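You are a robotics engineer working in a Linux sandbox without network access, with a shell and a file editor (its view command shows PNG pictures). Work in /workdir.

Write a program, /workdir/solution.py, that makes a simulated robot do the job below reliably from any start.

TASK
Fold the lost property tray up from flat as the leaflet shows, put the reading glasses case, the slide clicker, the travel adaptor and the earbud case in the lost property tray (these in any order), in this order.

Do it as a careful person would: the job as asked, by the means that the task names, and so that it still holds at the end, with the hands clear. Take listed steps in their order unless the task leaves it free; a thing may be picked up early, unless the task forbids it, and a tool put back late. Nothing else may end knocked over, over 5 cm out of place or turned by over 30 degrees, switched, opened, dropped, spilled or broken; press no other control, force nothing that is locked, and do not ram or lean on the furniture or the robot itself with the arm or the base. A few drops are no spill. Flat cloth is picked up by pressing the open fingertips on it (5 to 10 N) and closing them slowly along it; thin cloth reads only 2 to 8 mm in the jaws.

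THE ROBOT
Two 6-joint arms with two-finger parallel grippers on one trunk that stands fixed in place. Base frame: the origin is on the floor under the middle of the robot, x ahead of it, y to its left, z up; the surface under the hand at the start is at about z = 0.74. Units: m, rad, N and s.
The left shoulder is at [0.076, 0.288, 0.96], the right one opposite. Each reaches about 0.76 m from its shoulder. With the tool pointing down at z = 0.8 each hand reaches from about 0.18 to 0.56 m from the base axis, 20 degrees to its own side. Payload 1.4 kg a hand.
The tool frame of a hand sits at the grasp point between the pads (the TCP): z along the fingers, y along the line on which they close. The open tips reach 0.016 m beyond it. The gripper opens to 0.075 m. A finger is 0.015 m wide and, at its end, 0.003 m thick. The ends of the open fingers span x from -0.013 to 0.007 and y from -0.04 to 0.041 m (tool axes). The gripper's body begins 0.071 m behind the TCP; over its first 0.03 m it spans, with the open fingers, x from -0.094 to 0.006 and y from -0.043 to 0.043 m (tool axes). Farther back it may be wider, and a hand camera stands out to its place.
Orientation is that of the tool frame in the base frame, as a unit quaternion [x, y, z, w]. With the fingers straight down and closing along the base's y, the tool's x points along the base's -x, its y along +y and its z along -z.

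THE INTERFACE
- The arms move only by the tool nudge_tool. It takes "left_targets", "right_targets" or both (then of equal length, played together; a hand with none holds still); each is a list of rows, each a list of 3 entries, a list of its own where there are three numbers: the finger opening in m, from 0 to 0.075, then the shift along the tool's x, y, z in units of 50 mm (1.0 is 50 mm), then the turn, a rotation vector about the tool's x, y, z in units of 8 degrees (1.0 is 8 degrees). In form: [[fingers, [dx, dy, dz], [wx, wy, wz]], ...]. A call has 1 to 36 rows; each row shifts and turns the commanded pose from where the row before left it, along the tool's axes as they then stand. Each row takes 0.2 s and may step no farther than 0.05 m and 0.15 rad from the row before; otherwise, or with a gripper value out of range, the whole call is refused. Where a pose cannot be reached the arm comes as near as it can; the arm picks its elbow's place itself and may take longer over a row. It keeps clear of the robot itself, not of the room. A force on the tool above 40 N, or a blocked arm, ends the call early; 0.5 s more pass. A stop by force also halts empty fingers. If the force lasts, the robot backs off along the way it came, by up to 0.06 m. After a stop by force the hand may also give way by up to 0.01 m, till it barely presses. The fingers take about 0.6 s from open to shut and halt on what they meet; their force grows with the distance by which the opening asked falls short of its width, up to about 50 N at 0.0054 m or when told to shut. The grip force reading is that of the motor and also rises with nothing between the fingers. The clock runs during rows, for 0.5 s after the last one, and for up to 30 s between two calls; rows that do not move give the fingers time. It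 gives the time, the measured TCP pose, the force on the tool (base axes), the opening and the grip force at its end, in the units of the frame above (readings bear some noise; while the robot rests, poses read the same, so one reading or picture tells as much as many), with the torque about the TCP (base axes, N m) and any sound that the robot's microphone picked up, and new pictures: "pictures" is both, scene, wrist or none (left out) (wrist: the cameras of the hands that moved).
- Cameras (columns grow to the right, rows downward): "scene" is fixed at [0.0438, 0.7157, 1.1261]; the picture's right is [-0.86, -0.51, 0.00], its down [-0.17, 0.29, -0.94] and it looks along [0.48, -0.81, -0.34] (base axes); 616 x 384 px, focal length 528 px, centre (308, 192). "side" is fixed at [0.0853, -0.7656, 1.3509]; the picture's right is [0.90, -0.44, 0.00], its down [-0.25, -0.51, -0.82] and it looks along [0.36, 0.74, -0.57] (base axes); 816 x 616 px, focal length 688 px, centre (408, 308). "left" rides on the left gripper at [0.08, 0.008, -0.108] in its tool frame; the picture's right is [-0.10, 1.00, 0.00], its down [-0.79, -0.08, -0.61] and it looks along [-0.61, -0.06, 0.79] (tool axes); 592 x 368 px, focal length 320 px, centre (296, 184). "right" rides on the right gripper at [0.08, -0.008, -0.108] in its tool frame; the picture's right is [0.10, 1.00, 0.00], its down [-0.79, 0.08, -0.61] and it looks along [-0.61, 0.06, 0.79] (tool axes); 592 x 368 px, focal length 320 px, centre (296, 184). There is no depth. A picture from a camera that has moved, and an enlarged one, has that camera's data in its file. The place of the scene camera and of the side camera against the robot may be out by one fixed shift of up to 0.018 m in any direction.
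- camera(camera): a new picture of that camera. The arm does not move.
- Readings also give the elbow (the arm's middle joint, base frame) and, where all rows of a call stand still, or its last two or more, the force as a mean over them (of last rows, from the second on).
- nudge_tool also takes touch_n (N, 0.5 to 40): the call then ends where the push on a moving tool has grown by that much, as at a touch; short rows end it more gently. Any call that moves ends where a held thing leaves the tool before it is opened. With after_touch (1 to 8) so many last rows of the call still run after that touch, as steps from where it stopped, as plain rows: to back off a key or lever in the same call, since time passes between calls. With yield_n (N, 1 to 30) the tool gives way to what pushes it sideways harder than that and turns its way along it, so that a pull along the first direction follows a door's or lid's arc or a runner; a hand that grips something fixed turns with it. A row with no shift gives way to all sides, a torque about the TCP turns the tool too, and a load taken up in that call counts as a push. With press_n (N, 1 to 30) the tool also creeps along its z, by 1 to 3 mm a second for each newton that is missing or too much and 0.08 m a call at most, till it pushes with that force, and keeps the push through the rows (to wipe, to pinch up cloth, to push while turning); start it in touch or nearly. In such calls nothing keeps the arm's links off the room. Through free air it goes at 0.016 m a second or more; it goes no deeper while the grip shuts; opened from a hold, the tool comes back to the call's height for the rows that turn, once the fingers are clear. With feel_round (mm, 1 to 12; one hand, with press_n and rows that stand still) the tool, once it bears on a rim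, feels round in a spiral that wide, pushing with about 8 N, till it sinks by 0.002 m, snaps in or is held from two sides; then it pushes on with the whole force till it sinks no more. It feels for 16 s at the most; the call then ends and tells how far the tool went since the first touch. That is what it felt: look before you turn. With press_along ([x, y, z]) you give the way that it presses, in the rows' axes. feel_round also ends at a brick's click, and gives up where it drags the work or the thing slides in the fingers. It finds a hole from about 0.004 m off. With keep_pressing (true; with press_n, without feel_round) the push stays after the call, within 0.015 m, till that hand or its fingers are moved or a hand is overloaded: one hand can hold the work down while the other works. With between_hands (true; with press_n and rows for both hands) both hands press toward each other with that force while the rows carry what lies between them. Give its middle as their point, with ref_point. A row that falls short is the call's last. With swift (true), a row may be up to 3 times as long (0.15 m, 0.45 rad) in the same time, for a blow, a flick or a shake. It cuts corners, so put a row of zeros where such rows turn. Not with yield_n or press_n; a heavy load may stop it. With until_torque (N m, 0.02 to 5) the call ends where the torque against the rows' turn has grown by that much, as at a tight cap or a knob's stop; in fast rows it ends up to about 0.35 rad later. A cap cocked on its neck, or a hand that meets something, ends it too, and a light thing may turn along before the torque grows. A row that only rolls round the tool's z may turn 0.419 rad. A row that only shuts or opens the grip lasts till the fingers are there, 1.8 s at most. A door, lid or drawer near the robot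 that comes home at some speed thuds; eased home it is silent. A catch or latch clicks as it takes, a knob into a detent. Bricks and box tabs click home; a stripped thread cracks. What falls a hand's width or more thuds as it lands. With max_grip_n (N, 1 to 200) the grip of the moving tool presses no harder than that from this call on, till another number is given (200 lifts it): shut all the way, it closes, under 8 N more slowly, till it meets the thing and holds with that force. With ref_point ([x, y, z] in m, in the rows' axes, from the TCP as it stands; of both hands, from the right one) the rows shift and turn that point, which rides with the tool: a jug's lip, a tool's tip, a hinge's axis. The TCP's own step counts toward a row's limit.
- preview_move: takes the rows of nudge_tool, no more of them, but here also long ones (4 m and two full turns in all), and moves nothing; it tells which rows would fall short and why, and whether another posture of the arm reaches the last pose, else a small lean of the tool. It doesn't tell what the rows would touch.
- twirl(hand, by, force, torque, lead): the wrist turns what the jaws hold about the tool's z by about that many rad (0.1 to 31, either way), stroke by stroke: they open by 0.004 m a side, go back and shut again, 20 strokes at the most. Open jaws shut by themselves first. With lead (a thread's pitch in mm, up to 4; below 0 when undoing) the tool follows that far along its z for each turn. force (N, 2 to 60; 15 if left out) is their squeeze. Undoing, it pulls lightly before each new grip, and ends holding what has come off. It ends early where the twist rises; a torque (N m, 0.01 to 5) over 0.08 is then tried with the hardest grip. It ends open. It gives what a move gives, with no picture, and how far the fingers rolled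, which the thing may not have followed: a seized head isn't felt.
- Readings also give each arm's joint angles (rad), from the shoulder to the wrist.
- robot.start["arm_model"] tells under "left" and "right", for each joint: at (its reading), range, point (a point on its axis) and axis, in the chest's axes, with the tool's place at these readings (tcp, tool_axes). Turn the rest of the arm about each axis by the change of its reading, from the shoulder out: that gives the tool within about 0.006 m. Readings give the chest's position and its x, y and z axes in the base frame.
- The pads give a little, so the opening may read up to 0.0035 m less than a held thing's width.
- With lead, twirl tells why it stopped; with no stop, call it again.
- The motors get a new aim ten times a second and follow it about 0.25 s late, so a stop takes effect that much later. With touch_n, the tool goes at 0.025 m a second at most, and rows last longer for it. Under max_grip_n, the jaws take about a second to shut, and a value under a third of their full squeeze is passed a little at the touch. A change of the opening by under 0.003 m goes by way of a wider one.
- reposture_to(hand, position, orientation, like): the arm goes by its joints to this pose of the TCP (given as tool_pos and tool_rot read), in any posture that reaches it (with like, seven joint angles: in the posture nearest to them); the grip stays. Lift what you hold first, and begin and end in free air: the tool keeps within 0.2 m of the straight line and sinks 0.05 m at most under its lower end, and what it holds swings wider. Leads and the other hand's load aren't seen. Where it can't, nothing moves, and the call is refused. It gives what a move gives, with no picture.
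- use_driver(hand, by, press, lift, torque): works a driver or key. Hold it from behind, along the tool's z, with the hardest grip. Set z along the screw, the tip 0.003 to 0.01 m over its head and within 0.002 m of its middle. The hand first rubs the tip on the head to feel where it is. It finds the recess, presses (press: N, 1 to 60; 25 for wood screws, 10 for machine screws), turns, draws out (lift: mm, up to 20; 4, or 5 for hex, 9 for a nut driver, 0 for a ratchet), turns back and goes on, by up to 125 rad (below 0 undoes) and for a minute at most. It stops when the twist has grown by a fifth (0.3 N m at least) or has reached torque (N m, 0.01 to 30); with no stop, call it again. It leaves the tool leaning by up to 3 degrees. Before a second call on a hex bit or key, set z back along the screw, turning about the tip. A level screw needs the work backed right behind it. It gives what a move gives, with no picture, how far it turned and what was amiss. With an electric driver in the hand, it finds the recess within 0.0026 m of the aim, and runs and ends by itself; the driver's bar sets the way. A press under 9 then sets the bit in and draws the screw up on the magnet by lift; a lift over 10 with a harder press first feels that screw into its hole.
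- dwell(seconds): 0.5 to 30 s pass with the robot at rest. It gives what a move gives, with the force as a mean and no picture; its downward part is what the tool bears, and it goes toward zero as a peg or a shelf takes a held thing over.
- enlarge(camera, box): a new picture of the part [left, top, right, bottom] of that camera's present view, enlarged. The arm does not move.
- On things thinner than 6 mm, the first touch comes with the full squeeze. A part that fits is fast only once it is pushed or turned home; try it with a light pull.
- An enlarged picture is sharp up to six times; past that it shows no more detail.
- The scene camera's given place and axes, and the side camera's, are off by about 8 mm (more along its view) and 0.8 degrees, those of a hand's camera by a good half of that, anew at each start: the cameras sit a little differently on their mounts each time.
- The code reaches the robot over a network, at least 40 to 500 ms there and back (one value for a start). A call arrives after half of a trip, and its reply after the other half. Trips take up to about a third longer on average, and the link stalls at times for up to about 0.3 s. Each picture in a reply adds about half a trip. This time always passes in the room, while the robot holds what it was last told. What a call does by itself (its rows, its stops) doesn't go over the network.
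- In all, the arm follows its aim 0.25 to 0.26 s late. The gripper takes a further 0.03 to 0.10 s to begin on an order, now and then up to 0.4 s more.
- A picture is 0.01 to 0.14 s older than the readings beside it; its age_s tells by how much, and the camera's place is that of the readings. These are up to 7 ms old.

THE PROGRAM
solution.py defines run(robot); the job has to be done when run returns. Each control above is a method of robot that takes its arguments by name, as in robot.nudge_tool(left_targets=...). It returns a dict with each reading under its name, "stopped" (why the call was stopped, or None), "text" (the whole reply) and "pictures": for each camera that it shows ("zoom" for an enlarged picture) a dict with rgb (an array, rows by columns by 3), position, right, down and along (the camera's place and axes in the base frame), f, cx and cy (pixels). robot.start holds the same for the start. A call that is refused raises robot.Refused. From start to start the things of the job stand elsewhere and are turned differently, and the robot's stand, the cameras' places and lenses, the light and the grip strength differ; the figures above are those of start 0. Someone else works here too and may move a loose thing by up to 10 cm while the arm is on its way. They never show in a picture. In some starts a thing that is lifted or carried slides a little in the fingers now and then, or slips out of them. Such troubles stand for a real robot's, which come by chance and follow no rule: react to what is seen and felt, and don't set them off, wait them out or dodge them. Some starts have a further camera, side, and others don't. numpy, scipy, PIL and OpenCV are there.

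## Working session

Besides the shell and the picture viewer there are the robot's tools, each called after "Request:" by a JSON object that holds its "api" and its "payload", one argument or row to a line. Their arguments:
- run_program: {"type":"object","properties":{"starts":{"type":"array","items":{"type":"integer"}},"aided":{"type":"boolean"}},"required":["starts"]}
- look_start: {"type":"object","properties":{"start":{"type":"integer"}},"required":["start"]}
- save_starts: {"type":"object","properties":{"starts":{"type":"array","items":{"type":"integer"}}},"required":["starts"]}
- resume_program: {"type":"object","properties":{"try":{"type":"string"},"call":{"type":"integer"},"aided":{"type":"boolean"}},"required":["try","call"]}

Start 0 reads:
time_s: 0.0
left_tool_pos: [0.3258, 0.0797, 0.9523]
left_tool_rot: [0.0, 1.0, 0.003, 0.002]
left_wrist_force: [-0.3, -0.4, -0.3]
left_wrist_torque: [-0.01, 0.04, 0.0]
left_finger_gap: 0.0748
left_grip_force: 0.1
left_joint angles: [0.621, 0.421, 0.0, 1.422, 1.297, 1.576, 0.621]
left_elbow: [0.1627, 0.2261, 1.2012]
right_tool_pos: [0.3312, -0.2144, 0.9976]
right_tool_rot: [0.0, 1.0, 0.004, 0.0]
right_wrist_force: [-0.5, 0.1, 0.0]
right_wrist_torque: [0.0, -0.01, 0.01]
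right_finger_gap: 0.075
right_grip_force: 0.0
right_joint angles: [0.262, 0.209, 0.0, 1.524, 1.407, 1.564, 0.262]
right_elbow: [0.1332, -0.2807, 1.2165]
chest position: [0.0001, 0.0, 0.9599]
chest axes: [[1.0, -0.0004, 0.0], [0.0004, 1.0, 0.0], [0.0, 0.0, 1.0]]
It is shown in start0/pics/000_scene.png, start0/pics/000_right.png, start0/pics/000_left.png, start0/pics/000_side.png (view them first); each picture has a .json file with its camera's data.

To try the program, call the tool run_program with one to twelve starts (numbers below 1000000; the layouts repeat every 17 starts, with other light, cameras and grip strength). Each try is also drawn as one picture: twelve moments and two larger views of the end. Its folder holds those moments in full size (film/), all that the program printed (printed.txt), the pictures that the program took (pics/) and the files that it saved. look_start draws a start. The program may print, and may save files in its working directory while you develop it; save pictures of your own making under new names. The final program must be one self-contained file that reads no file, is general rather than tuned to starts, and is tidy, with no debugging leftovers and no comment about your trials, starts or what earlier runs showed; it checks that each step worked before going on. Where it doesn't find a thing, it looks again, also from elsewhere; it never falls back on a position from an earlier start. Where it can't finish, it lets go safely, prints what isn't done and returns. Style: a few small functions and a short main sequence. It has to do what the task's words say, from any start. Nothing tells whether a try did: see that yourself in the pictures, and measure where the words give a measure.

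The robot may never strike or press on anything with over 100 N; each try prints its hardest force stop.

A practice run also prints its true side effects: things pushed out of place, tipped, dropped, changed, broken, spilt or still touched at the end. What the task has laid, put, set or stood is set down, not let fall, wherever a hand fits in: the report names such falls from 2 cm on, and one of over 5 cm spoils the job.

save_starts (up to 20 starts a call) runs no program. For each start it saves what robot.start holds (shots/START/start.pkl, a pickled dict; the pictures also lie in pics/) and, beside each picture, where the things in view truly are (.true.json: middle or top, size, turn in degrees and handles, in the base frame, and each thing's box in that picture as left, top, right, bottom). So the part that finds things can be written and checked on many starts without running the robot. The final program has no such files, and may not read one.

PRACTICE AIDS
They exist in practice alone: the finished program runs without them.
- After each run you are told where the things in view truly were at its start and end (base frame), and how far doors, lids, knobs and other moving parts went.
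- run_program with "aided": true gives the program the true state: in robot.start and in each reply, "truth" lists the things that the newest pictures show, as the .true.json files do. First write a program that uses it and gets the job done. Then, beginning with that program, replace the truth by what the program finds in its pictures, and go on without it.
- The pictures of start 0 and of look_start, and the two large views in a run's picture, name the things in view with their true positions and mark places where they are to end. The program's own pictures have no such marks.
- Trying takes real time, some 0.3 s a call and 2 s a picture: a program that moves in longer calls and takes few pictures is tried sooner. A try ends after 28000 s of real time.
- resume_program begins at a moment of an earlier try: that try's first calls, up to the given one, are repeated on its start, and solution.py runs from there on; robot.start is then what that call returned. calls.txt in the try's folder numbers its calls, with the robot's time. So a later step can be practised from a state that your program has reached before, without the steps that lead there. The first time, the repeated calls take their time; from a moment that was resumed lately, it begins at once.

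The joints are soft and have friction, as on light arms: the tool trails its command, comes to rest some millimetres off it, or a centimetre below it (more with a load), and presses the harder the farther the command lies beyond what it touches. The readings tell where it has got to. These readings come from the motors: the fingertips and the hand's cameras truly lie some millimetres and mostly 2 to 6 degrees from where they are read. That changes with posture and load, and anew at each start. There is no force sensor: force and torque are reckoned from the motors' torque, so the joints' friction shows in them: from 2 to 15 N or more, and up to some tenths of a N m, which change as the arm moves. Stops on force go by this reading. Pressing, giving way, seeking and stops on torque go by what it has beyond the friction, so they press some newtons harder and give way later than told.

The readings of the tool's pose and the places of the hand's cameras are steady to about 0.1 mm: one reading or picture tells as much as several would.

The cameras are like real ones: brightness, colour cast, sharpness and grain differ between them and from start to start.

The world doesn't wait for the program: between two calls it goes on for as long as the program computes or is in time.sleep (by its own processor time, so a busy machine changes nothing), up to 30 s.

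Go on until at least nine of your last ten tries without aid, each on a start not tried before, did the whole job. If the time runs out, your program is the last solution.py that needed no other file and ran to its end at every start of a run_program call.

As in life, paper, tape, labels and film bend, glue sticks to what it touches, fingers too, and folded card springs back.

```bash
cd /workdir; ls -laR . | head -50; cat start0/pics/*.json; nproc; free -g; python3 -V
```

```text
.:
total 16
drwxr-xr-x  4 agent agent 4096 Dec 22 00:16 .
drwxr-xr-x 22 root  root  4096 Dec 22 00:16 ..
drwxr-xr-x  2 agent agent 4096 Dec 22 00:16 pics
drwxr-xr-x  3 agent agent 4096 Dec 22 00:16 start0

./pics:
total 8
drwxr-xr-x 2 agent agent 4096 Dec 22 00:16 .
drwxr-xr-x 4 agent agent 4096 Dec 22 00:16 ..

./start0:
total 12
drwxr-xr-x 3 agent agent 4096 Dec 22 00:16 .
drwxr-xr-x 4 agent agent 4096 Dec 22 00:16 ..
drwxr-xr-x 2 agent agent 4096 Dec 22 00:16 pics

./start0/pics:
total 1468
drwxr-xr-x 2 agent agent   4096 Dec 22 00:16 .
drwxr-xr-x 3 agent agent   4096 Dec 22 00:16 ..
-rw-r--r-- 1 agent agent    198 Jan  1  1970 000_left.json
-rw-r--r-- 1 agent agent 268790 Jan  1  1970 000_left.png
-rw-r--r-- 1 agent agent    199 Jan  1  1970 000_right.json
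-rw-r--r-- 1 agent agent 275935 Jan  1  1970 000_right.png
-rw-r--r-- 1 agent agent    199 Jan  1  1970 000_scene.json
-rw-r--r-- 1 agent agent 332638 Jan  1  1970 000_scene.png
-rw-r--r-- 1 agent agent    198 Jan  1  1970 000_side.json
-rw-r--r-- 1 agent agent 590591 Jan  1  1970 000_side.png
{"position": [0.246, 0.0868, 1.0594], "right": [0.0987, 0.9952, 0.0039], "down": [0.7844, -0.0802, 0.6151], "along": [0.6124, -0.0576, -0.7884], "f": 319.5, "cx": 296.0, "cy": 184.0, "age_s": 0.041}{"position": [0.2509, -0.2233, 1.1055], "right": [-0.0954, 0.9955, 0.0058], "down": [0.7866, 0.0718, 0.6132], "along": [0.6099, 0.0631, -0.7899], "f": 319.5, "cx": 296.0, "cy": 184.0, "age_s": 0.033}{"position": [0.0438, 0.7157, 1.1261], "right": [-0.8577, -0.5141, 0.0], "down": [-0.1746, 0.2913, -0.9405], "along": [0.4835, -0.8067, -0.3397], "f": 527.5, "cx": 308.0, "cy": 192.0, "age_s": 0.047}{"position": [0.0853, -0.7656, 1.3509], "right": [0.8977, -0.4406, 0.0], "down": [-0.2521, -0.5137, -0.8201], "along": [0.3613, 0.7362, -0.5722], "f": 688.1, "cx": 408.0, "cy": 308.0, "age_s": 0.09}2
               total        used        free      shared  buff/cache   available
Mem:               3           0           3           0           0           3
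Swap:              0           0           0
Python 3.13.15
```

View /workdir/start0/pics/000_scene.png

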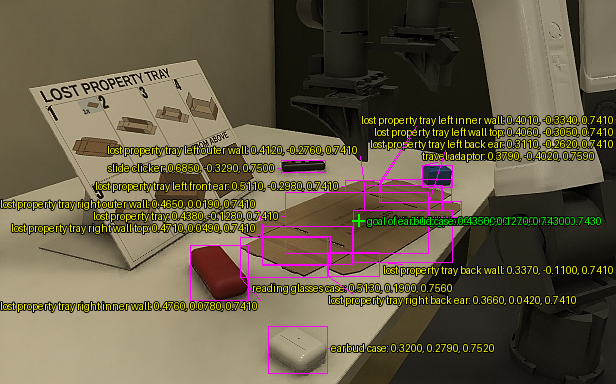

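View /workdir/start0/pics/000_side.png

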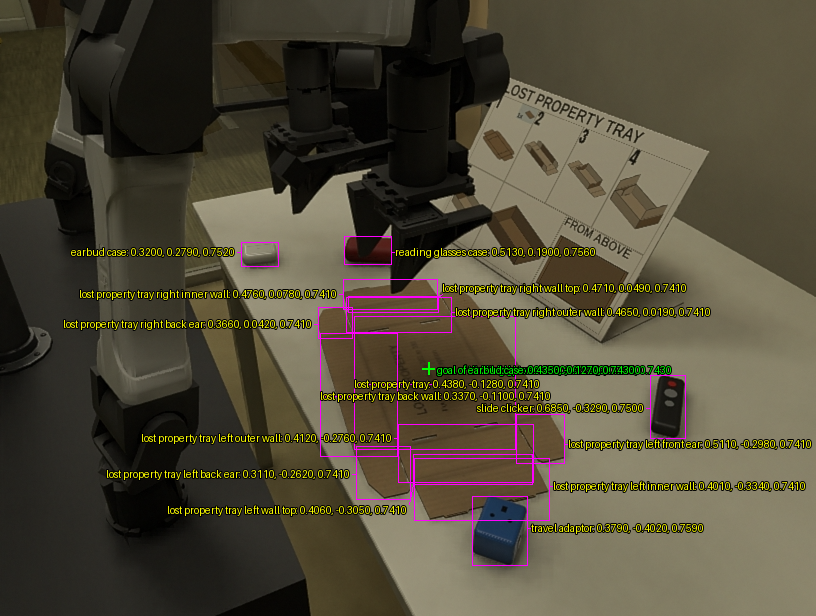

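View /workdir/start0/pics/000_left.png

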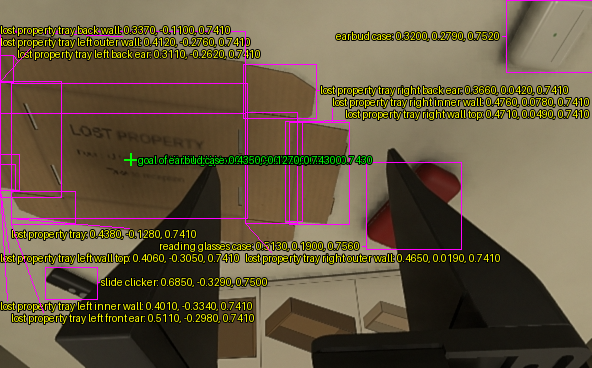

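View /workdir/start0/pics/000_right.png

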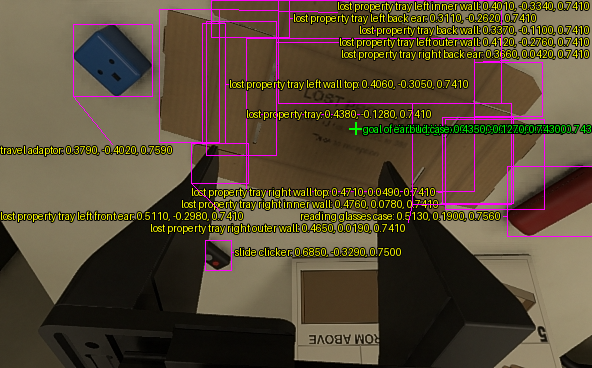

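Request:
{"api": "save_starts", "payload": {
  "starts": [0,1,2,3,4,5,6,7,8,9,10,11,12,13,14,15,16]
}}

```text
shots/0: start.pkl, pics/000_scene.true.json, pics/000_right.true.json, pics/000_left.true.json, pics/000_side.true.json
shots/1: start.pkl, pics/000_scene.true.json, pics/000_right.true.json, pics/000_left.true.json, pics/000_side.true.json
shots/2: start.pkl, pics/000_scene.true.json, pics/000_right.true.json, pics/000_left.true.json, pics/000_side.true.json
shots/3: start.pkl, pics/000_scene.true.json, pics/000_right.true.json, pics/000_left.true.json, pics/000_side.true.json
shots/4: start.pkl, pics/000_scene.true.json, pics/000_right.true.json, pics/000_left.true.json, pics/000_side.true.json
shots/5: start.pkl, pics/000_scene.true.json, pics/000_right.true.json, pics/000_left.true.json, pics/000_side.true.json
shots/6: start.pkl, pics/000_scene.true.json, pics/000_right.true.json, pics/000_left.true.json, pics/000_side.true.json
shots/7: start.pkl, pics/000_scene.true.json, pics/000_right.true.json, pics/000_left.true.json, pics/000_side.true.json
shots/8: start.pkl, pics/000_scene.true.json, pics/000_right.true.json, pics/000_left.true.json, pics/000_side.true.json
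shots/9: start.pkl, pics/000_scene.true.json, pics/000_right.true.json, pics/000_left.true.json, pics/000_side.true.json
shots/10: start.pkl, pics/000_scene.true.json, pics/000_right.true.json, pics/000_left.true.json, pics/000_side.true.json
shots/11: start.pkl, pics/000_scene.true.json, pics/000_right.true.json, pics/000_left.true.json, pics/000_side.true.json
shots/12: start.pkl, pics/000_scene.true.json, pics/000_right.true.json, pics/000_left.true.json, pics/000_side.true.json
shots/13: start.pkl, pics/000_scene.true.json, pics/000_right.true.json, pics/000_left.true.json, pics/000_side.true.json
shots/14: start.pkl, pics/000_scene.true.json, pics/000_right.true.json, pics/000_left.true.json, pics/000_side.true.json
shots/15: start.pkl, pics/000_scene.true.json, pics/000_right.true.json, pics/000_left.true.json, pics/000_side.true.json
shots/16: start.pkl, pics/000_scene.true.json, pics/000_right.true.json, pics/000_left.true.json, pics/000_side.true.json
```

```bash
cd /workdir; ls -R shots/0; cat shots/0/pics/000_side.true.json; python3 -c "
import pickle
s=pickle.load(open('shots/0/start.pkl','rb'))
for k,v in s.items():
    if k!='pictures': print(k, v)
print(s['pictures'].keys())
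for k,v in s['pictures'].items(): print(k,{a:(b if a!='rgb' else b.shape) for a,b in v.items()})
"; pip list 2>/dev/null
```

```text
shots/0:
pics
start.pkl

shots/0/pics:
000_left.json
000_left.png
000_left.true.json
000_right.json
000_right.png
000_right.true.json
000_scene.json
000_scene.png
000_scene.true.json
000_side.json
000_side.png
000_side.true.json
{"time_s": 0.0, "things": [{"name": "lost property tray", "centre": [0.438, -0.128, 0.741], "size": [0.246, 0.153, 0.003], "yaw": 80.0, "tilt": 0, "foot_top_z": [0.74, 0.743], "box": [354, 316, 515, 449]}, {"name": "reading glasses case", "centre": [0.513, 0.19, 0.756], "size": [0.052, 0.125, 0.032], "yaw": 59.0, "tilt": 0, "foot_top_z": [0.74, 0.772], "box": [344, 236, 391, 264]}, {"name": "lost property tray inside", "top": [0.435, -0.127, 0.743], "size": [0.202, 0.126], "yaw": 80.0}, {"name": "slide clicker", "centre": [0.685, -0.329, 0.75], "size": [0.034, 0.105, 0.02], "yaw": -48.0, "tilt": 0, "foot_top_z": [0.74, 0.76], "box": [650, 375, 685, 438]}, {"name": "travel adaptor", "centre": [0.379, -0.402, 0.759], "size": [0.044, 0.054, 0.038], "yaw": -49.0, "tilt": 0, "foot_top_z": [0.74, 0.778], "box": [472, 496, 527, 565]}, {"name": "earbud case", "centre": [0.32, 0.279, 0.752], "size": [0.06, 0.046, 0.024], "yaw": -13.0, "tilt": 0, "foot_top_z": [0.74, 0.764], "box": [241, 242, 278, 266]}, {"name": "lost property tray right back ear", "centre": [0.366, 0.042, 0.741], "handles": [[0.375, 0.071, 0.741]], "moves": "turns", "axis": [0.98, -0.18, 0.0], "pivot": [0.358, 0.008, 0.741], "now": 0.0, "shut_open": [90.0, 0.0], "box": [318, 307, 352, 338]}, {"name": "lost property tray right wall top", "centre": [0.471, 0.049, 0.741], "moves": "turns", "axis": [0.98, -0.18, 0.0], "pivot": [0.47, 0.045, 0.741], "now": 0.0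, "shut_open": [90.0, 0.0], "box": [348, 296, 438, 312]}, {"name": "lost property tray right inner wall", "centre": [0.476, 0.078, 0.741], "handles": [[0.479, 0.096, 0.741]], "moves": "turns", "axis": [0.98, -0.18, 0.0], "pivot": [0.471, 0.052, 0.741], "now": 0.0, "shut_open": [90.0, 0.0], "box": [343, 279, 437, 309]}, {"name": "lost property tray right outer wall", "centre": [0.465, 0.019, 0.741], "moves": "turns", "axis": [0.98, -0.18, 0.0], "pivot": [0.461, -0.007, 0.741], "now": 0.0, "shut_open": [90.0, 0.0], "box": [346, 297, 451, 332]}, {"name": "lost property tray left back ear", "centre": [0.311, -0.262, 0.741], "handles": [[0.309, -0.292, 0.741]], "moves": "turns", "axis": [-0.98, 0.18, 0.0], "pivot": [0.315, -0.227, 0.741], "now": 0.0, "shut_open": [90.0, 0.0], "box": [356, 446, 410, 499]}, {"name": "lost property tray left outer wall", "centre": [0.412, -0.276, 0.741], "moves": "turns", "axis": [-0.98, 0.18, 0.0], "pivot": [0.416, -0.249, 0.741], "now": 0.0, "shut_open": [90.0, 0.0], "box": [398, 424, 533, 482]}, {"name": "lost property tray back wall", "centre": [0.337, -0.11, 0.741], "moves": "turns", "axis": [0.18, 0.98, 0.0], "pivot": [0.363, -0.114, 0.741], "now": 0.0, "shut_open": [90.0, 0.0], "box": [320, 333, 397, 456]}, {"name": "lost property tray left wall top", "centre": [0.406, -0.305, 0.741], "moves": "turns", "axis": [-0.98, 0.18, 0.0], "pivot": [0.407, -0.302, 0.741], "now": 0.0, "shut_open": [90.0, 0.0], "box": [413, 454, 532, 484]}, {"name": "lost property tray left inner wall", "centre": [0.401, -0.334, 0.741], "handles": [[0.398, -0.352, 0.741]], "moves": "turns", "axis": [-0.98, 0.18, 0.0], "pivot": [0.406, -0.308, 0.741], "now": 0.0, "shut_open": [90.0, 0.0], "box": [414, 458, 549, 520]}, {"name": "lost property tray left front ear", "centre":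 [0.511, -0.298, 0.741], "handles": [[0.502, -0.327, 0.741]], "moves": "turns", "axis": [-0.98, 0.18, 0.0], "pivot": [0.519, -0.265, 0.741], "now": 0.0, "shut_open": [90.0, 0.0], "box": [516, 414, 564, 463]}]}stopped None
text time_s: 0.0
left_tool_pos: [0.3258, 0.0797, 0.9523]
left_tool_rot: [0.0, 1.0, 0.003, 0.002]
left_wrist_force: [-0.3, -0.4, -0.3]
left_wrist_torque: [-0.01, 0.04, 0.0]
left_finger_gap: 0.0748
left_grip_force: 0.1
left_joint angles: [0.621, 0.421, 0.0, 1.422, 1.297, 1.576, 0.621]
left_elbow: [0.1627, 0.2261, 1.2012]
right_tool_pos: [0.3312, -0.2144, 0.9976]
right_tool_rot: [0.0, 1.0, 0.004, 0.0]
right_wrist_force: [-0.5, 0.1, 0.0]
right_wrist_torque: [0.0, -0.01, 0.01]
right_finger_gap: 0.075
right_grip_force: 0.0
right_joint angles: [0.262, 0.209, 0.0, 1.524, 1.407, 1.564, 0.262]
right_elbow: [0.1332, -0.2807, 1.2165]
chest position: [0.0001, 0.0, 0.9599]
chest axes: [[1.0, -0.0004, 0.0], [0.0004, 1.0, 0.0], [0.0, 0.0, 1.0]]
time_s 0.0
left_tool_pos [0.3258, 0.0797, 0.9523]
left_tool_rot [0.0, 1.0, 0.003, 0.002]
left_wrist_force [-0.3, -0.4, -0.3]
left_wrist_torque [-0.01, 0.04, 0.0]
left_finger_gap 0.0748
left_grip_force 0.1
left_joint angles [0.621, 0.421, 0.0, 1.422, 1.297, 1.576, 0.621]
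left_elbow [0.1627, 0.2261, 1.2012]
right_tool_pos [0.3312, -0.2144, 0.9976]
right_tool_rot [0.0, 1.0, 0.004, 0.0]
right_wrist_force [-0.5, 0.1, 0.0]
right_wrist_torque [0.0, -0.01, 0.01]
right_finger_gap 0.075
right_grip_force 0.0
right_joint angles [0.262, 0.209, 0.0, 1.524, 1.407, 1.564, 0.262]
right_elbow [0.1332, -0.2807, 1.2165]
chest position [0.0001, 0.0, 0.9599]
chest axes [[1.0, -0.0004, 0.0], [0.0004, 1.0, 0.0], [0.0, 0.0, 1.0]]
arm_model {'left': {'at': [0.62064, 0.42045, 0.0, 1.42332, 1.29765, 1.57656, 0.62134], 'range': [[-2.58309, 3.01942], [-1.53589, 2.05949], [0.0, 0.0], [0.03491, 3.05433], [-1.53589, 1.53589], [0.03491, 3.10669], [-2.05949, 2.05949]], 'point': [[0.06, 0.3, -0.0409], [0.0763, 0.2883, 0.0], [0.0763, 0.2883, 0.0], [0.1639, 0.2257, 0.241], [0.369, 0.0791, 0.2328], [0.4012, 0.0561, 0.1588], [0.3692, 0.0793, 0.1235]], 'axis': [[0.0, 0.0, -1.0], [0.5815, 0.8136, 0.0], [0.0, 0.0, 0.0], [0.5815, 0.8136, 0.0], [0.5815, 0.8136, 0.0], [0.8136, -0.5815, 0.0004], [-0.0037, -0.0045, 1.0]], 'slides': [False, False, False, False, False, False, False], 'tcp': [0.3257, 0.0798, -0.0077], 'tool_axes': [[-1.0, -0.0007, -0.0037], [-0.0008, 1.0, 0.0045], [0.0037, 0.0045, -1.0]]}, 'right': {'at': [0.2618, 0.20909, 0.0, 1.5242, 1.40604, 1.56399, 0.26197], 'range': [[-2.58309, 3.01942], [-1.53589, 2.05949], [0.0, 0.0], [0.03491, 3.05433], [-1.53589, 1.53589], [0.03491, 3.10669], [-2.05949, 2.05949]], 'point': [[0.06, -0.3, -0.0409], [0.0793, -0.2948, 0.0], [0.0793, -0.2948, 0.0], [0.1322, -0.2806, 0.2583], [0.3751, -0.2155, 0.2779], [0.4135, -0.2053, 0.204], [0.3753, -0.2153, 0.1686]], 'axis': [[0.0, 0.0, 1.0], [-0.2588, 0.9659, 0.0], [0.0, 0.0, 0.0], [-0.2588, 0.9659, 0.0], [-0.2588, 0.9659, 0.0], [-0.9659, -0.2588, -0.0024], [0.0005, 0.0072, -1.0]], 'slides': [False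, False, False, False, False, False, False], 'tcp': [0.3314, -0.2143, 0.0375], 'tool_axes': [[-1.0, 0.0002, -0.0005], [0.0002, 1.0, 0.0072], [0.0005, 0.0072, -1.0]]}}
dict_keys(['scene', 'right', 'left', 'side'])
scene {'position': array([0.0438, 0.7157, 1.1261]), 'right': array([-0.8577, -0.5141,  0.    ]), 'down': array([-0.1746,  0.2913, -0.9405]), 'along': array([ 0.4835, -0.8067, -0.3397]), 'f': 527.5, 'cx': 308.0, 'cy': 192.0, 'age_s': 0.047, 'rgb': (384, 616, 3)}
right {'position': array([ 0.2509, -0.2233,  1.1055]), 'right': array([-0.0954,  0.9955,  0.0058]), 'down': array([0.7866, 0.0718, 0.6132]), 'along': array([ 0.6099,  0.0631, -0.7899]), 'f': 319.5, 'cx': 296.0, 'cy': 184.0, 'age_s': 0.033, 'rgb': (368, 592, 3)}
left {'position': array([0.246 , 0.0868, 1.0594]), 'right': array([0.0987, 0.9952, 0.0039]), 'down': array([ 0.7844, -0.0802,  0.6151]), 'along': array([ 0.6124, -0.0576, -0.7884]), 'f': 319.5, 'cx': 296.0, 'cy': 184.0, 'age_s': 0.041, 'rgb': (368, 592, 3)}
side {'position': array([ 0.0853, -0.7656,  1.3509]), 'right': array([ 0.8977, -0.4406,  0.    ]), 'down': array([-0.2521, -0.5137, -0.8201]), 'along': array([ 0.3613,  0.7362, -0.5722]), 'f': 688.1, 'cx': 408.0, 'cy': 308.0, 'age_s': 0.09, 'rgb': (616, 816, 3)}
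```

View /workdir/shots/0/pics/000_side.png

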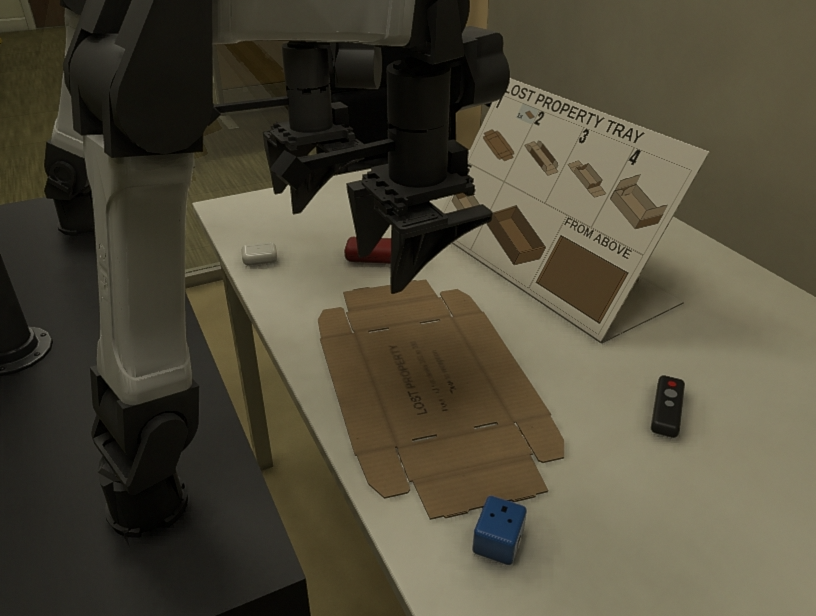

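```bash
cd /workdir; mkdir -p dev; cat > dev/summ.py <<'E'
import json,glob,pickle,numpy as np
for s in range(17):
    T={}
    for f in glob.glob(f'shots/{s}/pics/*.true.json'):
        for t in json.load(open(f))['things']: T[t['name']]=t
    st=pickle.load(open(f'shots/{s}/start.pkl','rb'))
    print('---',s,st['left_tool_pos'],st['right_tool_pos'],st['chest position'],{k:(v['rgb'].shape[:2],v['f'],list(v['position'].round(2))) for k,v in st['pictures'].items() if k in('scene','side')}.__repr__().replace('np.float64',''), st['pictures']['left']['f'])
    for n,t in T.items():
        if 'pivot' in t: continue
        print('   ',n,t.get('centre',t.get('top')),t['size'],t['yaw'])
E
python3 dev/summ.py; python3 -c "
import cv2,scipy,numpy;print(cv2.__version__,scipy.__version__,numpy.__version__)"; python3 -c "import mujoco"; python3 -c "import matplotlib"; which gcc g++ cc
```

```text
--- 0 [0.3258, 0.0797, 0.9523] [0.3312, -0.2144, 0.9976] [0.0001, 0.0, 0.9599] {'scene': ((384, 616), 527.5, [(0.04), (0.72), (1.13)]), 'side': ((616, 816), 688.1, [(0.09), (-0.77), (1.35)])} 319.5
    lost property tray [0.438, -0.128, 0.741] [0.246, 0.153, 0.003] 80.0
    reading glasses case [0.513, 0.19, 0.756] [0.052, 0.125, 0.032] 59.0
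    lost property tray inside [0.435, -0.127, 0.743] [0.202, 0.126] 80.0
    slide clicker [0.685, -0.329, 0.75] [0.034, 0.105, 0.02] -48.0
    travel adaptor [0.379, -0.402, 0.759] [0.044, 0.054, 0.038] -49.0
    earbud case [0.32, 0.279, 0.752] [0.06, 0.046, 0.024] -13.0
--- 1 [0.2672, 0.0554, 0.9797] [0.2852, -0.173, 1.0253] [0.0001, 0.0, 0.9599] {'scene': ((384, 616), 527.5, [(0.17), (-0.93), (1.1)]), 'side': ((616, 816), 628.0, [(0.61), (0.68), (1.37)])} 319.5
    lost property tray [0.389, -0.071, 0.741] [0.246, 0.153, 0.003] -71.0
    reading glasses case [0.348, 0.264, 0.756] [0.052, 0.125, 0.032] 164.0
    lost property tray inside [0.393, -0.07, 0.743] [0.202, 0.126] -71.0
    slide clicker [0.453, -0.344, 0.75] [0.034, 0.105, 0.02] 89.0
    travel adaptor [0.39, -0.456, 0.759] [0.044, 0.054, 0.038] 119.0
    earbud case [0.562, 0.303, 0.752] [0.06, 0.046, 0.024] 137.0
--- 2 [0.3085, 0.1255, 0.9529] [0.3031, -0.1338, 1.0054] [-0.0, 0.0001, 0.9599] {'scene': ((384, 616), 527.5, [(0.08), (-0.84), (1.07)]), 'side': ((616, 816), 762.5, [(0.87), (0.17), (1.6)])} 319.5
    lost property tray [0.323, 0.027, 0.741] [0.246, 0.153, 0.003] -112.0
    reading glasses case [0.381, 0.398, 0.756] [0.052, 0.125, 0.032] -54.0
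    lost property tray inside [0.327, 0.025, 0.743] [0.202, 0.126] -112.0
    slide clicker [0.534, -0.228, 0.75] [0.034, 0.105, 0.02] -57.0
    travel adaptor [0.406, -0.377, 0.759] [0.044, 0.054, 0.038] 124.0
    earbud case [0.244, 0.233, 0.752] [0.06, 0.046, 0.024] -131.0
--- 3 [0.3214, 0.0967, 0.9512] [0.3024, -0.1406, 1.0157] [0.0001, 0.0001, 0.9601] {'scene': ((384, 616), 527.5, [(0.01), (-0.82), (1.23)]), 'side': ((616, 816), 805.1, [(0.13), (0.73), (1.41)])} 319.5
    lost property tray [0.38, -0.021, 0.741] [0.246, 0.153, 0.003] -73.0
    reading glasses case [0.569, 0.292, 0.756] [0.052, 0.125, 0.032] -27.0
    lost property tray inside [0.384, -0.02, 0.743] [0.202, 0.126] -73.0
    slide clicker [0.444, -0.309, 0.75] [0.034, 0.105, 0.02] -66.0
    travel adaptor [0.335, -0.363, 0.759] [0.044, 0.054, 0.038] -133.0
    earbud case [0.286, 0.28, 0.752] [0.06, 0.046, 0.024] -68.0
--- 4 [0.3189, 0.1068, 0.9525] [0.2817, -0.1796, 1.0269] [-0.0, -0.0001, 0.9599] {'scene': ((384, 616), 521.4, [(0.18), (-0.97), (1.11)]), 'side': ((616, 816), 676.4, [(-0.32), (0.41), (1.36)])} 319.5
    lost property tray [0.401, -0.001, 0.741] [0.246, 0.153, 0.003] 97.0
    reading glasses case [0.439, 0.33, 0.756] [0.052, 0.125, 0.032] -54.0
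    lost property tray inside [0.397, -0.002, 0.743] [0.202, 0.126] 97.0
    slide clicker [0.426, -0.485, 0.75] [0.034, 0.105, 0.02] 120.0
    travel adaptor [0.309, -0.352, 0.759] [0.044, 0.054, 0.038] -102.0
    earbud case [0.292, 0.314, 0.752] [0.06, 0.046, 0.024] 23.0
--- 5 [0.2627, 0.0726, 0.9877] [0.3032, -0.1412, 0.9743] [0.0, -0.0001, 0.9601] {'scene': ((384, 616), 518.9, [(0.1), (0.74), (1.18)]), 'side': ((616, 816), 846.2, [(-0.04), (1.23), (1.83)])} 319.5
    lost property tray [0.52, -0.026, 0.741] [0.246, 0.153, 0.003] -111.0
    reading glasses case [0.489, 0.335, 0.756] [0.052, 0.125, 0.032] -113.0
    lost property tray inside [0.524, -0.028, 0.743] [0.202, 0.126] -111.0
    slide clicker [0.529, -0.332, 0.75] [0.034, 0.105, 0.02] 32.0
    travel adaptor [0.383, -0.288, 0.759] [0.044, 0.054, 0.038] -9.0
    earbud case [0.363, 0.217, 0.752] [0.06, 0.046, 0.024] -16.0
--- 6 [0.3645, 0.2389, 0.9511] [0.3656, -0.4673, 0.9502] [-0.0001, 0.0001, 0.9599] {'scene': ((384, 616), 527.5, [(-0.35), (1.41), (1.61)]), 'side': ((616, 816), 821.5, [(1.0), (0.14), (1.66)])} 319.5
    lost property tray [0.43, 0.115, 0.741] [0.246, 0.153, 0.003] -110.0
    reading glasses case [0.57, 0.425, 0.756] [0.052, 0.125, 0.032] -70.0
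    lost property tray inside [0.434, 0.113, 0.743] [0.202, 0.126] -110.0
    slide clicker [0.6, -0.181, 0.75] [0.034, 0.105, 0.02] -5.0
    travel adaptor [0.464, -0.306, 0.759] [0.044, 0.054, 0.038] -87.0
    earbud case [0.327, 0.382, 0.752] [0.06, 0.046, 0.024] 48.0
--- 7 [0.2707, 0.0448, 0.9517] [0.3455, -0.2994, 0.9516] [-0.0, -0.0002, 0.9601] {'scene': ((384, 616), 527.5, [(0.06), (1.06), (1.36)]), 'side': ((616, 816), 846.2, [(1.07), (-0.02), (1.96)])} 319.5
    lost property tray [0.378, -0.047, 0.741] [0.246, 0.153, 0.003] -76.0
    reading glasses case [0.582, 0.212, 0.756] [0.052, 0.125, 0.032] -90.0
    lost property tray inside [0.382, -0.046, 0.743] [0.202, 0.126] -76.0
    slide clicker [0.365, -0.382, 0.75] [0.034, 0.105, 0.02] 137.0
    travel adaptor [0.308, -0.497, 0.759] [0.044, 0.054, 0.038] -142.0
    earbud case [0.223, 0.219, 0.752] [0.06, 0.046, 0.024] -16.0
--- 8 [0.3078, 0.1309, 0.975] [0.3622, -0.1582, 0.952] [0.0002, -0.0001, 0.96] {'scene': ((384, 616), 527.5, [(0.1), (0.94), (1.17)]), 'side': ((616, 816), 846.2, [(0.98), (-0.82), (1.54)])} 319.5
    lost property tray [0.408, -0.037, 0.741] [0.246, 0.153, 0.003] 73.0
    reading glasses case [0.442, 0.473, 0.756] [0.052, 0.125, 0.032] -33.0
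    lost property tray inside [0.404, -0.036, 0.743] [0.202, 0.126] 73.0
    slide clicker [0.551, -0.238, 0.75] [0.034, 0.105, 0.02] -83.0
    travel adaptor [0.299, -0.332, 0.759] [0.044, 0.054, 0.038] -121.0
    earbud case [0.323, 0.353, 0.752] [0.06, 0.046, 0.024] 34.0
--- 9 [0.3746, 0.3204, 0.9523] [0.2987, -0.3993, 0.9506] [-0.0001, 0.0, 0.96] {'scene': ((384, 616), 501.4, [(0.98), (-0.53), (1.31)]), 'side': ((616, 816), 518.7, [(0.23), (-0.48), (1.72)])} 319.5
    lost property tray [0.34, 0.124, 0.741] [0.246, 0.153, 0.003] 105.0
    reading glasses case [0.371, 0.541, 0.756] [0.052, 0.125, 0.032] -35.0
    lost property tray inside [0.336, 0.123, 0.743] [0.202, 0.126] 105.0
    slide clicker [0.344, -0.373, 0.75] [0.034, 0.105, 0.02] 92.0
    travel adaptor [0.503, -0.25, 0.759] [0.044, 0.054, 0.038] 161.0
    earbud case [0.251, 0.458, 0.752] [0.06, 0.046, 0.024] 92.0
--- 10 [0.3188, 0.0806, 0.9517] [0.2969, -0.2589, 1.0308] [0.0, -0.0, 0.9602] {'scene': ((384, 616), 527.5, [(-0.11), (-0.79), (1.19)]), 'side': ((616, 816), 846.2, [(0.25), (1.0), (1.6)])} 319.5
    lost property tray [0.409, -0.13, 0.741] [0.246, 0.153, 0.003] -96.0
    reading glasses case [0.656, 0.287, 0.756] [0.052, 0.125, 0.032] 169.0
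    lost property tray inside [0.413, -0.13, 0.743] [0.202, 0.126] -96.0
    slide clicker [0.437, -0.422, 0.75] [0.034, 0.105, 0.02] -132.0
    travel adaptor [0.337, -0.477, 0.759] [0.044, 0.054, 0.038] -158.0
    earbud case [0.414, 0.218, 0.752] [0.06, 0.046, 0.024] -129.0
--- 11 [0.3103, 0.1224, 0.9775] [0.307, -0.1214, 0.9519] [0.0001, -0.0001, 0.9601] {'scene': ((384, 616), 494.1, [(0.3), (-0.9), (1.11)]), 'side': ((616, 816), 667.3, [(1.03), (-0.04), (1.45)])} 319.5
    lost property tray [0.368, 0.009, 0.741] [0.246, 0.153, 0.003] -74.0
    reading glasses case [0.391, 0.394, 0.756] [0.052, 0.125, 0.032] -175.0
    lost property tray inside [0.372, 0.01, 0.743] [0.202, 0.126] -74.0
    slide clicker [0.329, -0.398, 0.75] [0.034, 0.105, 0.02] -16.0
    travel adaptor [0.238, -0.315, 0.759] [0.044, 0.054, 0.038] 21.0
    earbud case [0.224, 0.302, 0.752] [0.06, 0.046, 0.024] 58.0
--- 12 [0.3142, 0.1133, 0.9839] [0.2454, -0.4849, 0.9735] [0.0001, -0.0001, 0.9599] {'scene': ((384, 616), 461.9, [(0.38), (0.84), (1.22)]), 'side': ((616, 816), 846.2, [(1.18), (0.23), (1.94)])} 319.5
    lost property tray [0.48, -0.045, 0.741] [0.246, 0.153, 0.003] 91.0
    reading glasses case [0.537, 0.362, 0.756] [0.052, 0.125, 0.032] 128.0
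    lost property tray inside [0.476, -0.045, 0.743] [0.202, 0.126] 91.0
    slide clicker [0.391, -0.47, 0.75] [0.034, 0.105, 0.02] -13.0
    travel adaptor [0.436, -0.352, 0.759] [0.044, 0.054, 0.038] 31.0
    earbud case [0.404, 0.291, 0.752] [0.06, 0.046, 0.024] 146.0
--- 13 [0.279, 0.4425, 1.0081] [0.3073, -0.1296, 0.9515] [-0.0001, 0.0001, 0.9601] {'scene': ((384, 616), 527.5, [(-0.08), (1.13), (1.22)]), 'side': ((616, 816), 846.2, [(1.05), (-0.56), (1.87)])} 319.5
    lost property tray [0.401, -0.044, 0.741] [0.246, 0.153, 0.003] -99.0
    reading glasses case [0.547, 0.386, 0.756] [0.052, 0.125, 0.032] -72.0
    lost property tray inside [0.405, -0.045, 0.743] [0.202, 0.126] -99.0
    slide clicker [0.448, -0.441, 0.75] [0.034, 0.105, 0.02] -103.0
    travel adaptor [0.391, -0.334, 0.759] [0.044, 0.054, 0.038] -71.0
    earbud case [0.575, 0.221, 0.752] [0.06, 0.046, 0.024] 41.0
--- 14 [0.2712, 0.0425, 1.0012] [0.345, -0.2815, 0.9514] [-0.0, -0.0, 0.96] {'scene': ((384, 616), 527.5, [(-0.02), (-0.98), (1.06)]), 'side': ((616, 816), 733.8, [(0.95), (0.2), (1.52)])} 319.5
    lost property tray [0.35, -0.085, 0.741] [0.246, 0.153, 0.003] -92.0
    reading glasses case [0.427, 0.281, 0.756] [0.052, 0.125, 0.032] 42.0
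    lost property tray inside [0.354, -0.085, 0.743] [0.202, 0.126] -92.0
    slide clicker [0.255, -0.422, 0.75] [0.034, 0.105, 0.02] -127.0
    travel adaptor [0.33, -0.525, 0.759] [0.044, 0.054, 0.038] -86.0
    earbud case [0.221, 0.335, 0.752] [0.06, 0.046, 0.024] 172.0
--- 15 [0.2781, 0.4366, 0.9714] [0.36, -0.1635, 0.9525] [-0.0002, -0.0002, 0.96] {'scene': ((384, 616), 512.7, [(-0.0), (-0.8), (1.19)]), 'side': ((616, 816), 670.5, [(1.0), (-0.3), (1.6)])} 319.5
    lost property tray [0.449, -0.062, 0.741] [0.246, 0.153, 0.003] 113.0
    reading glasses case [0.62, 0.308, 0.756] [0.052, 0.125, 0.032] 116.0
    lost property tray inside [0.446, -0.063, 0.743] [0.202, 0.126] 113.0
    slide clicker [0.517, -0.468, 0.75] [0.034, 0.105, 0.02] 116.0
    travel adaptor [0.438, -0.363, 0.759] [0.044, 0.054, 0.038] -74.0
    earbud case [0.473, 0.302, 0.752] [0.06, 0.046, 0.024] 50.0
--- 16 [0.3601, 0.1685, 0.9514] [0.2691, -0.0493, 0.9794] [0.0001, -0.0001, 0.96] {'scene': ((384, 616), 527.5, [(0.03), (0.89), (1.14)]), 'side': ((616, 816), 720.4, [(0.99), (-0.02), (1.53)])} 319.5
    lost property tray [0.332, 0.038, 0.741] [0.246, 0.153, 0.003] -92.0
    reading glasses case [0.373, 0.377, 0.756] [0.052, 0.125, 0.032] 9.0
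    lost property tray inside [0.336, 0.038, 0.743] [0.202, 0.126] -92.0
    slide clicker [0.569, -0.261, 0.75] [0.034, 0.105, 0.02] 104.0
    travel adaptor [0.297, -0.318, 0.759] [0.044, 0.054, 0.038] 51.0
    earbud case [0.242, 0.392, 0.752] [0.06, 0.046, 0.024] -98.0
4.12.0 1.16.1 2.3.5Traceback (most recent call last):
  File "<string>", line 1, in <module>
    import matplotlib
ModuleNotFoundError: No module named 'matplotlib'
which: no gcc in (/usr/local/sbin:/usr/local/bin:/usr/sbin:/usr/bin:/sbin:/bin)
which: no g++ in (/usr/local/sbin:/usr/local/bin:/usr/sbin:/usr/bin:/sbin:/bin)
which: no cc in (/usr/local/sbin:/usr/local/bin:/usr/sbin:/usr/bin:/sbin:/bin)
```

```bash
cd /workdir; cat > dev/mont.py <<'E'
import sys,cv2,numpy as np
def mont(files,out,cols=3,w=616,labels=None):
    ims=[]
    for i,f in enumerate(files):
        im=cv2.imread(f) if isinstance(f,str) else f
        if im is None: im=np.zeros((100,160,3),np.uint8)
        im=cv2.resize(im,(w,int(im.shape[0]*w/im.shape[1])),interpolation=cv2.INTER_AREA if w<im.shape[1] else cv2.INTER_CUBIC)
        lab=labels[i] if labels else (f[-28:] if isinstance(f,str) else str(i))
        cv2.putText(im,lab,(4,14),0,0.45,(0,255,255),1)
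        ims.append(im)
    h=max(i.shape[0] for i in ims)
    ims=[np.pad(i,((0,h-i.shape[0]),(0,0),(0,0))) for i in ims]
    while len(ims)%cols: ims.append(np.zeros_like(ims[0]))
    cv2.imwrite(out,np.vstack([np.hstack(ims[i:i+cols]) for i in range(0,len(ims),cols)]))
if __name__=='__main__':
    mont(sys.argv[4:],sys.argv[1],int(sys.argv[2]),int(sys.argv[3]))
E
python3 dev/mont.py dev/m1.png 3 616 $(for i in 1 2 3 4 5 6 7 8 9; do echo shots/$i/pics/000_scene.png; done)
```

```text
(no output)
```

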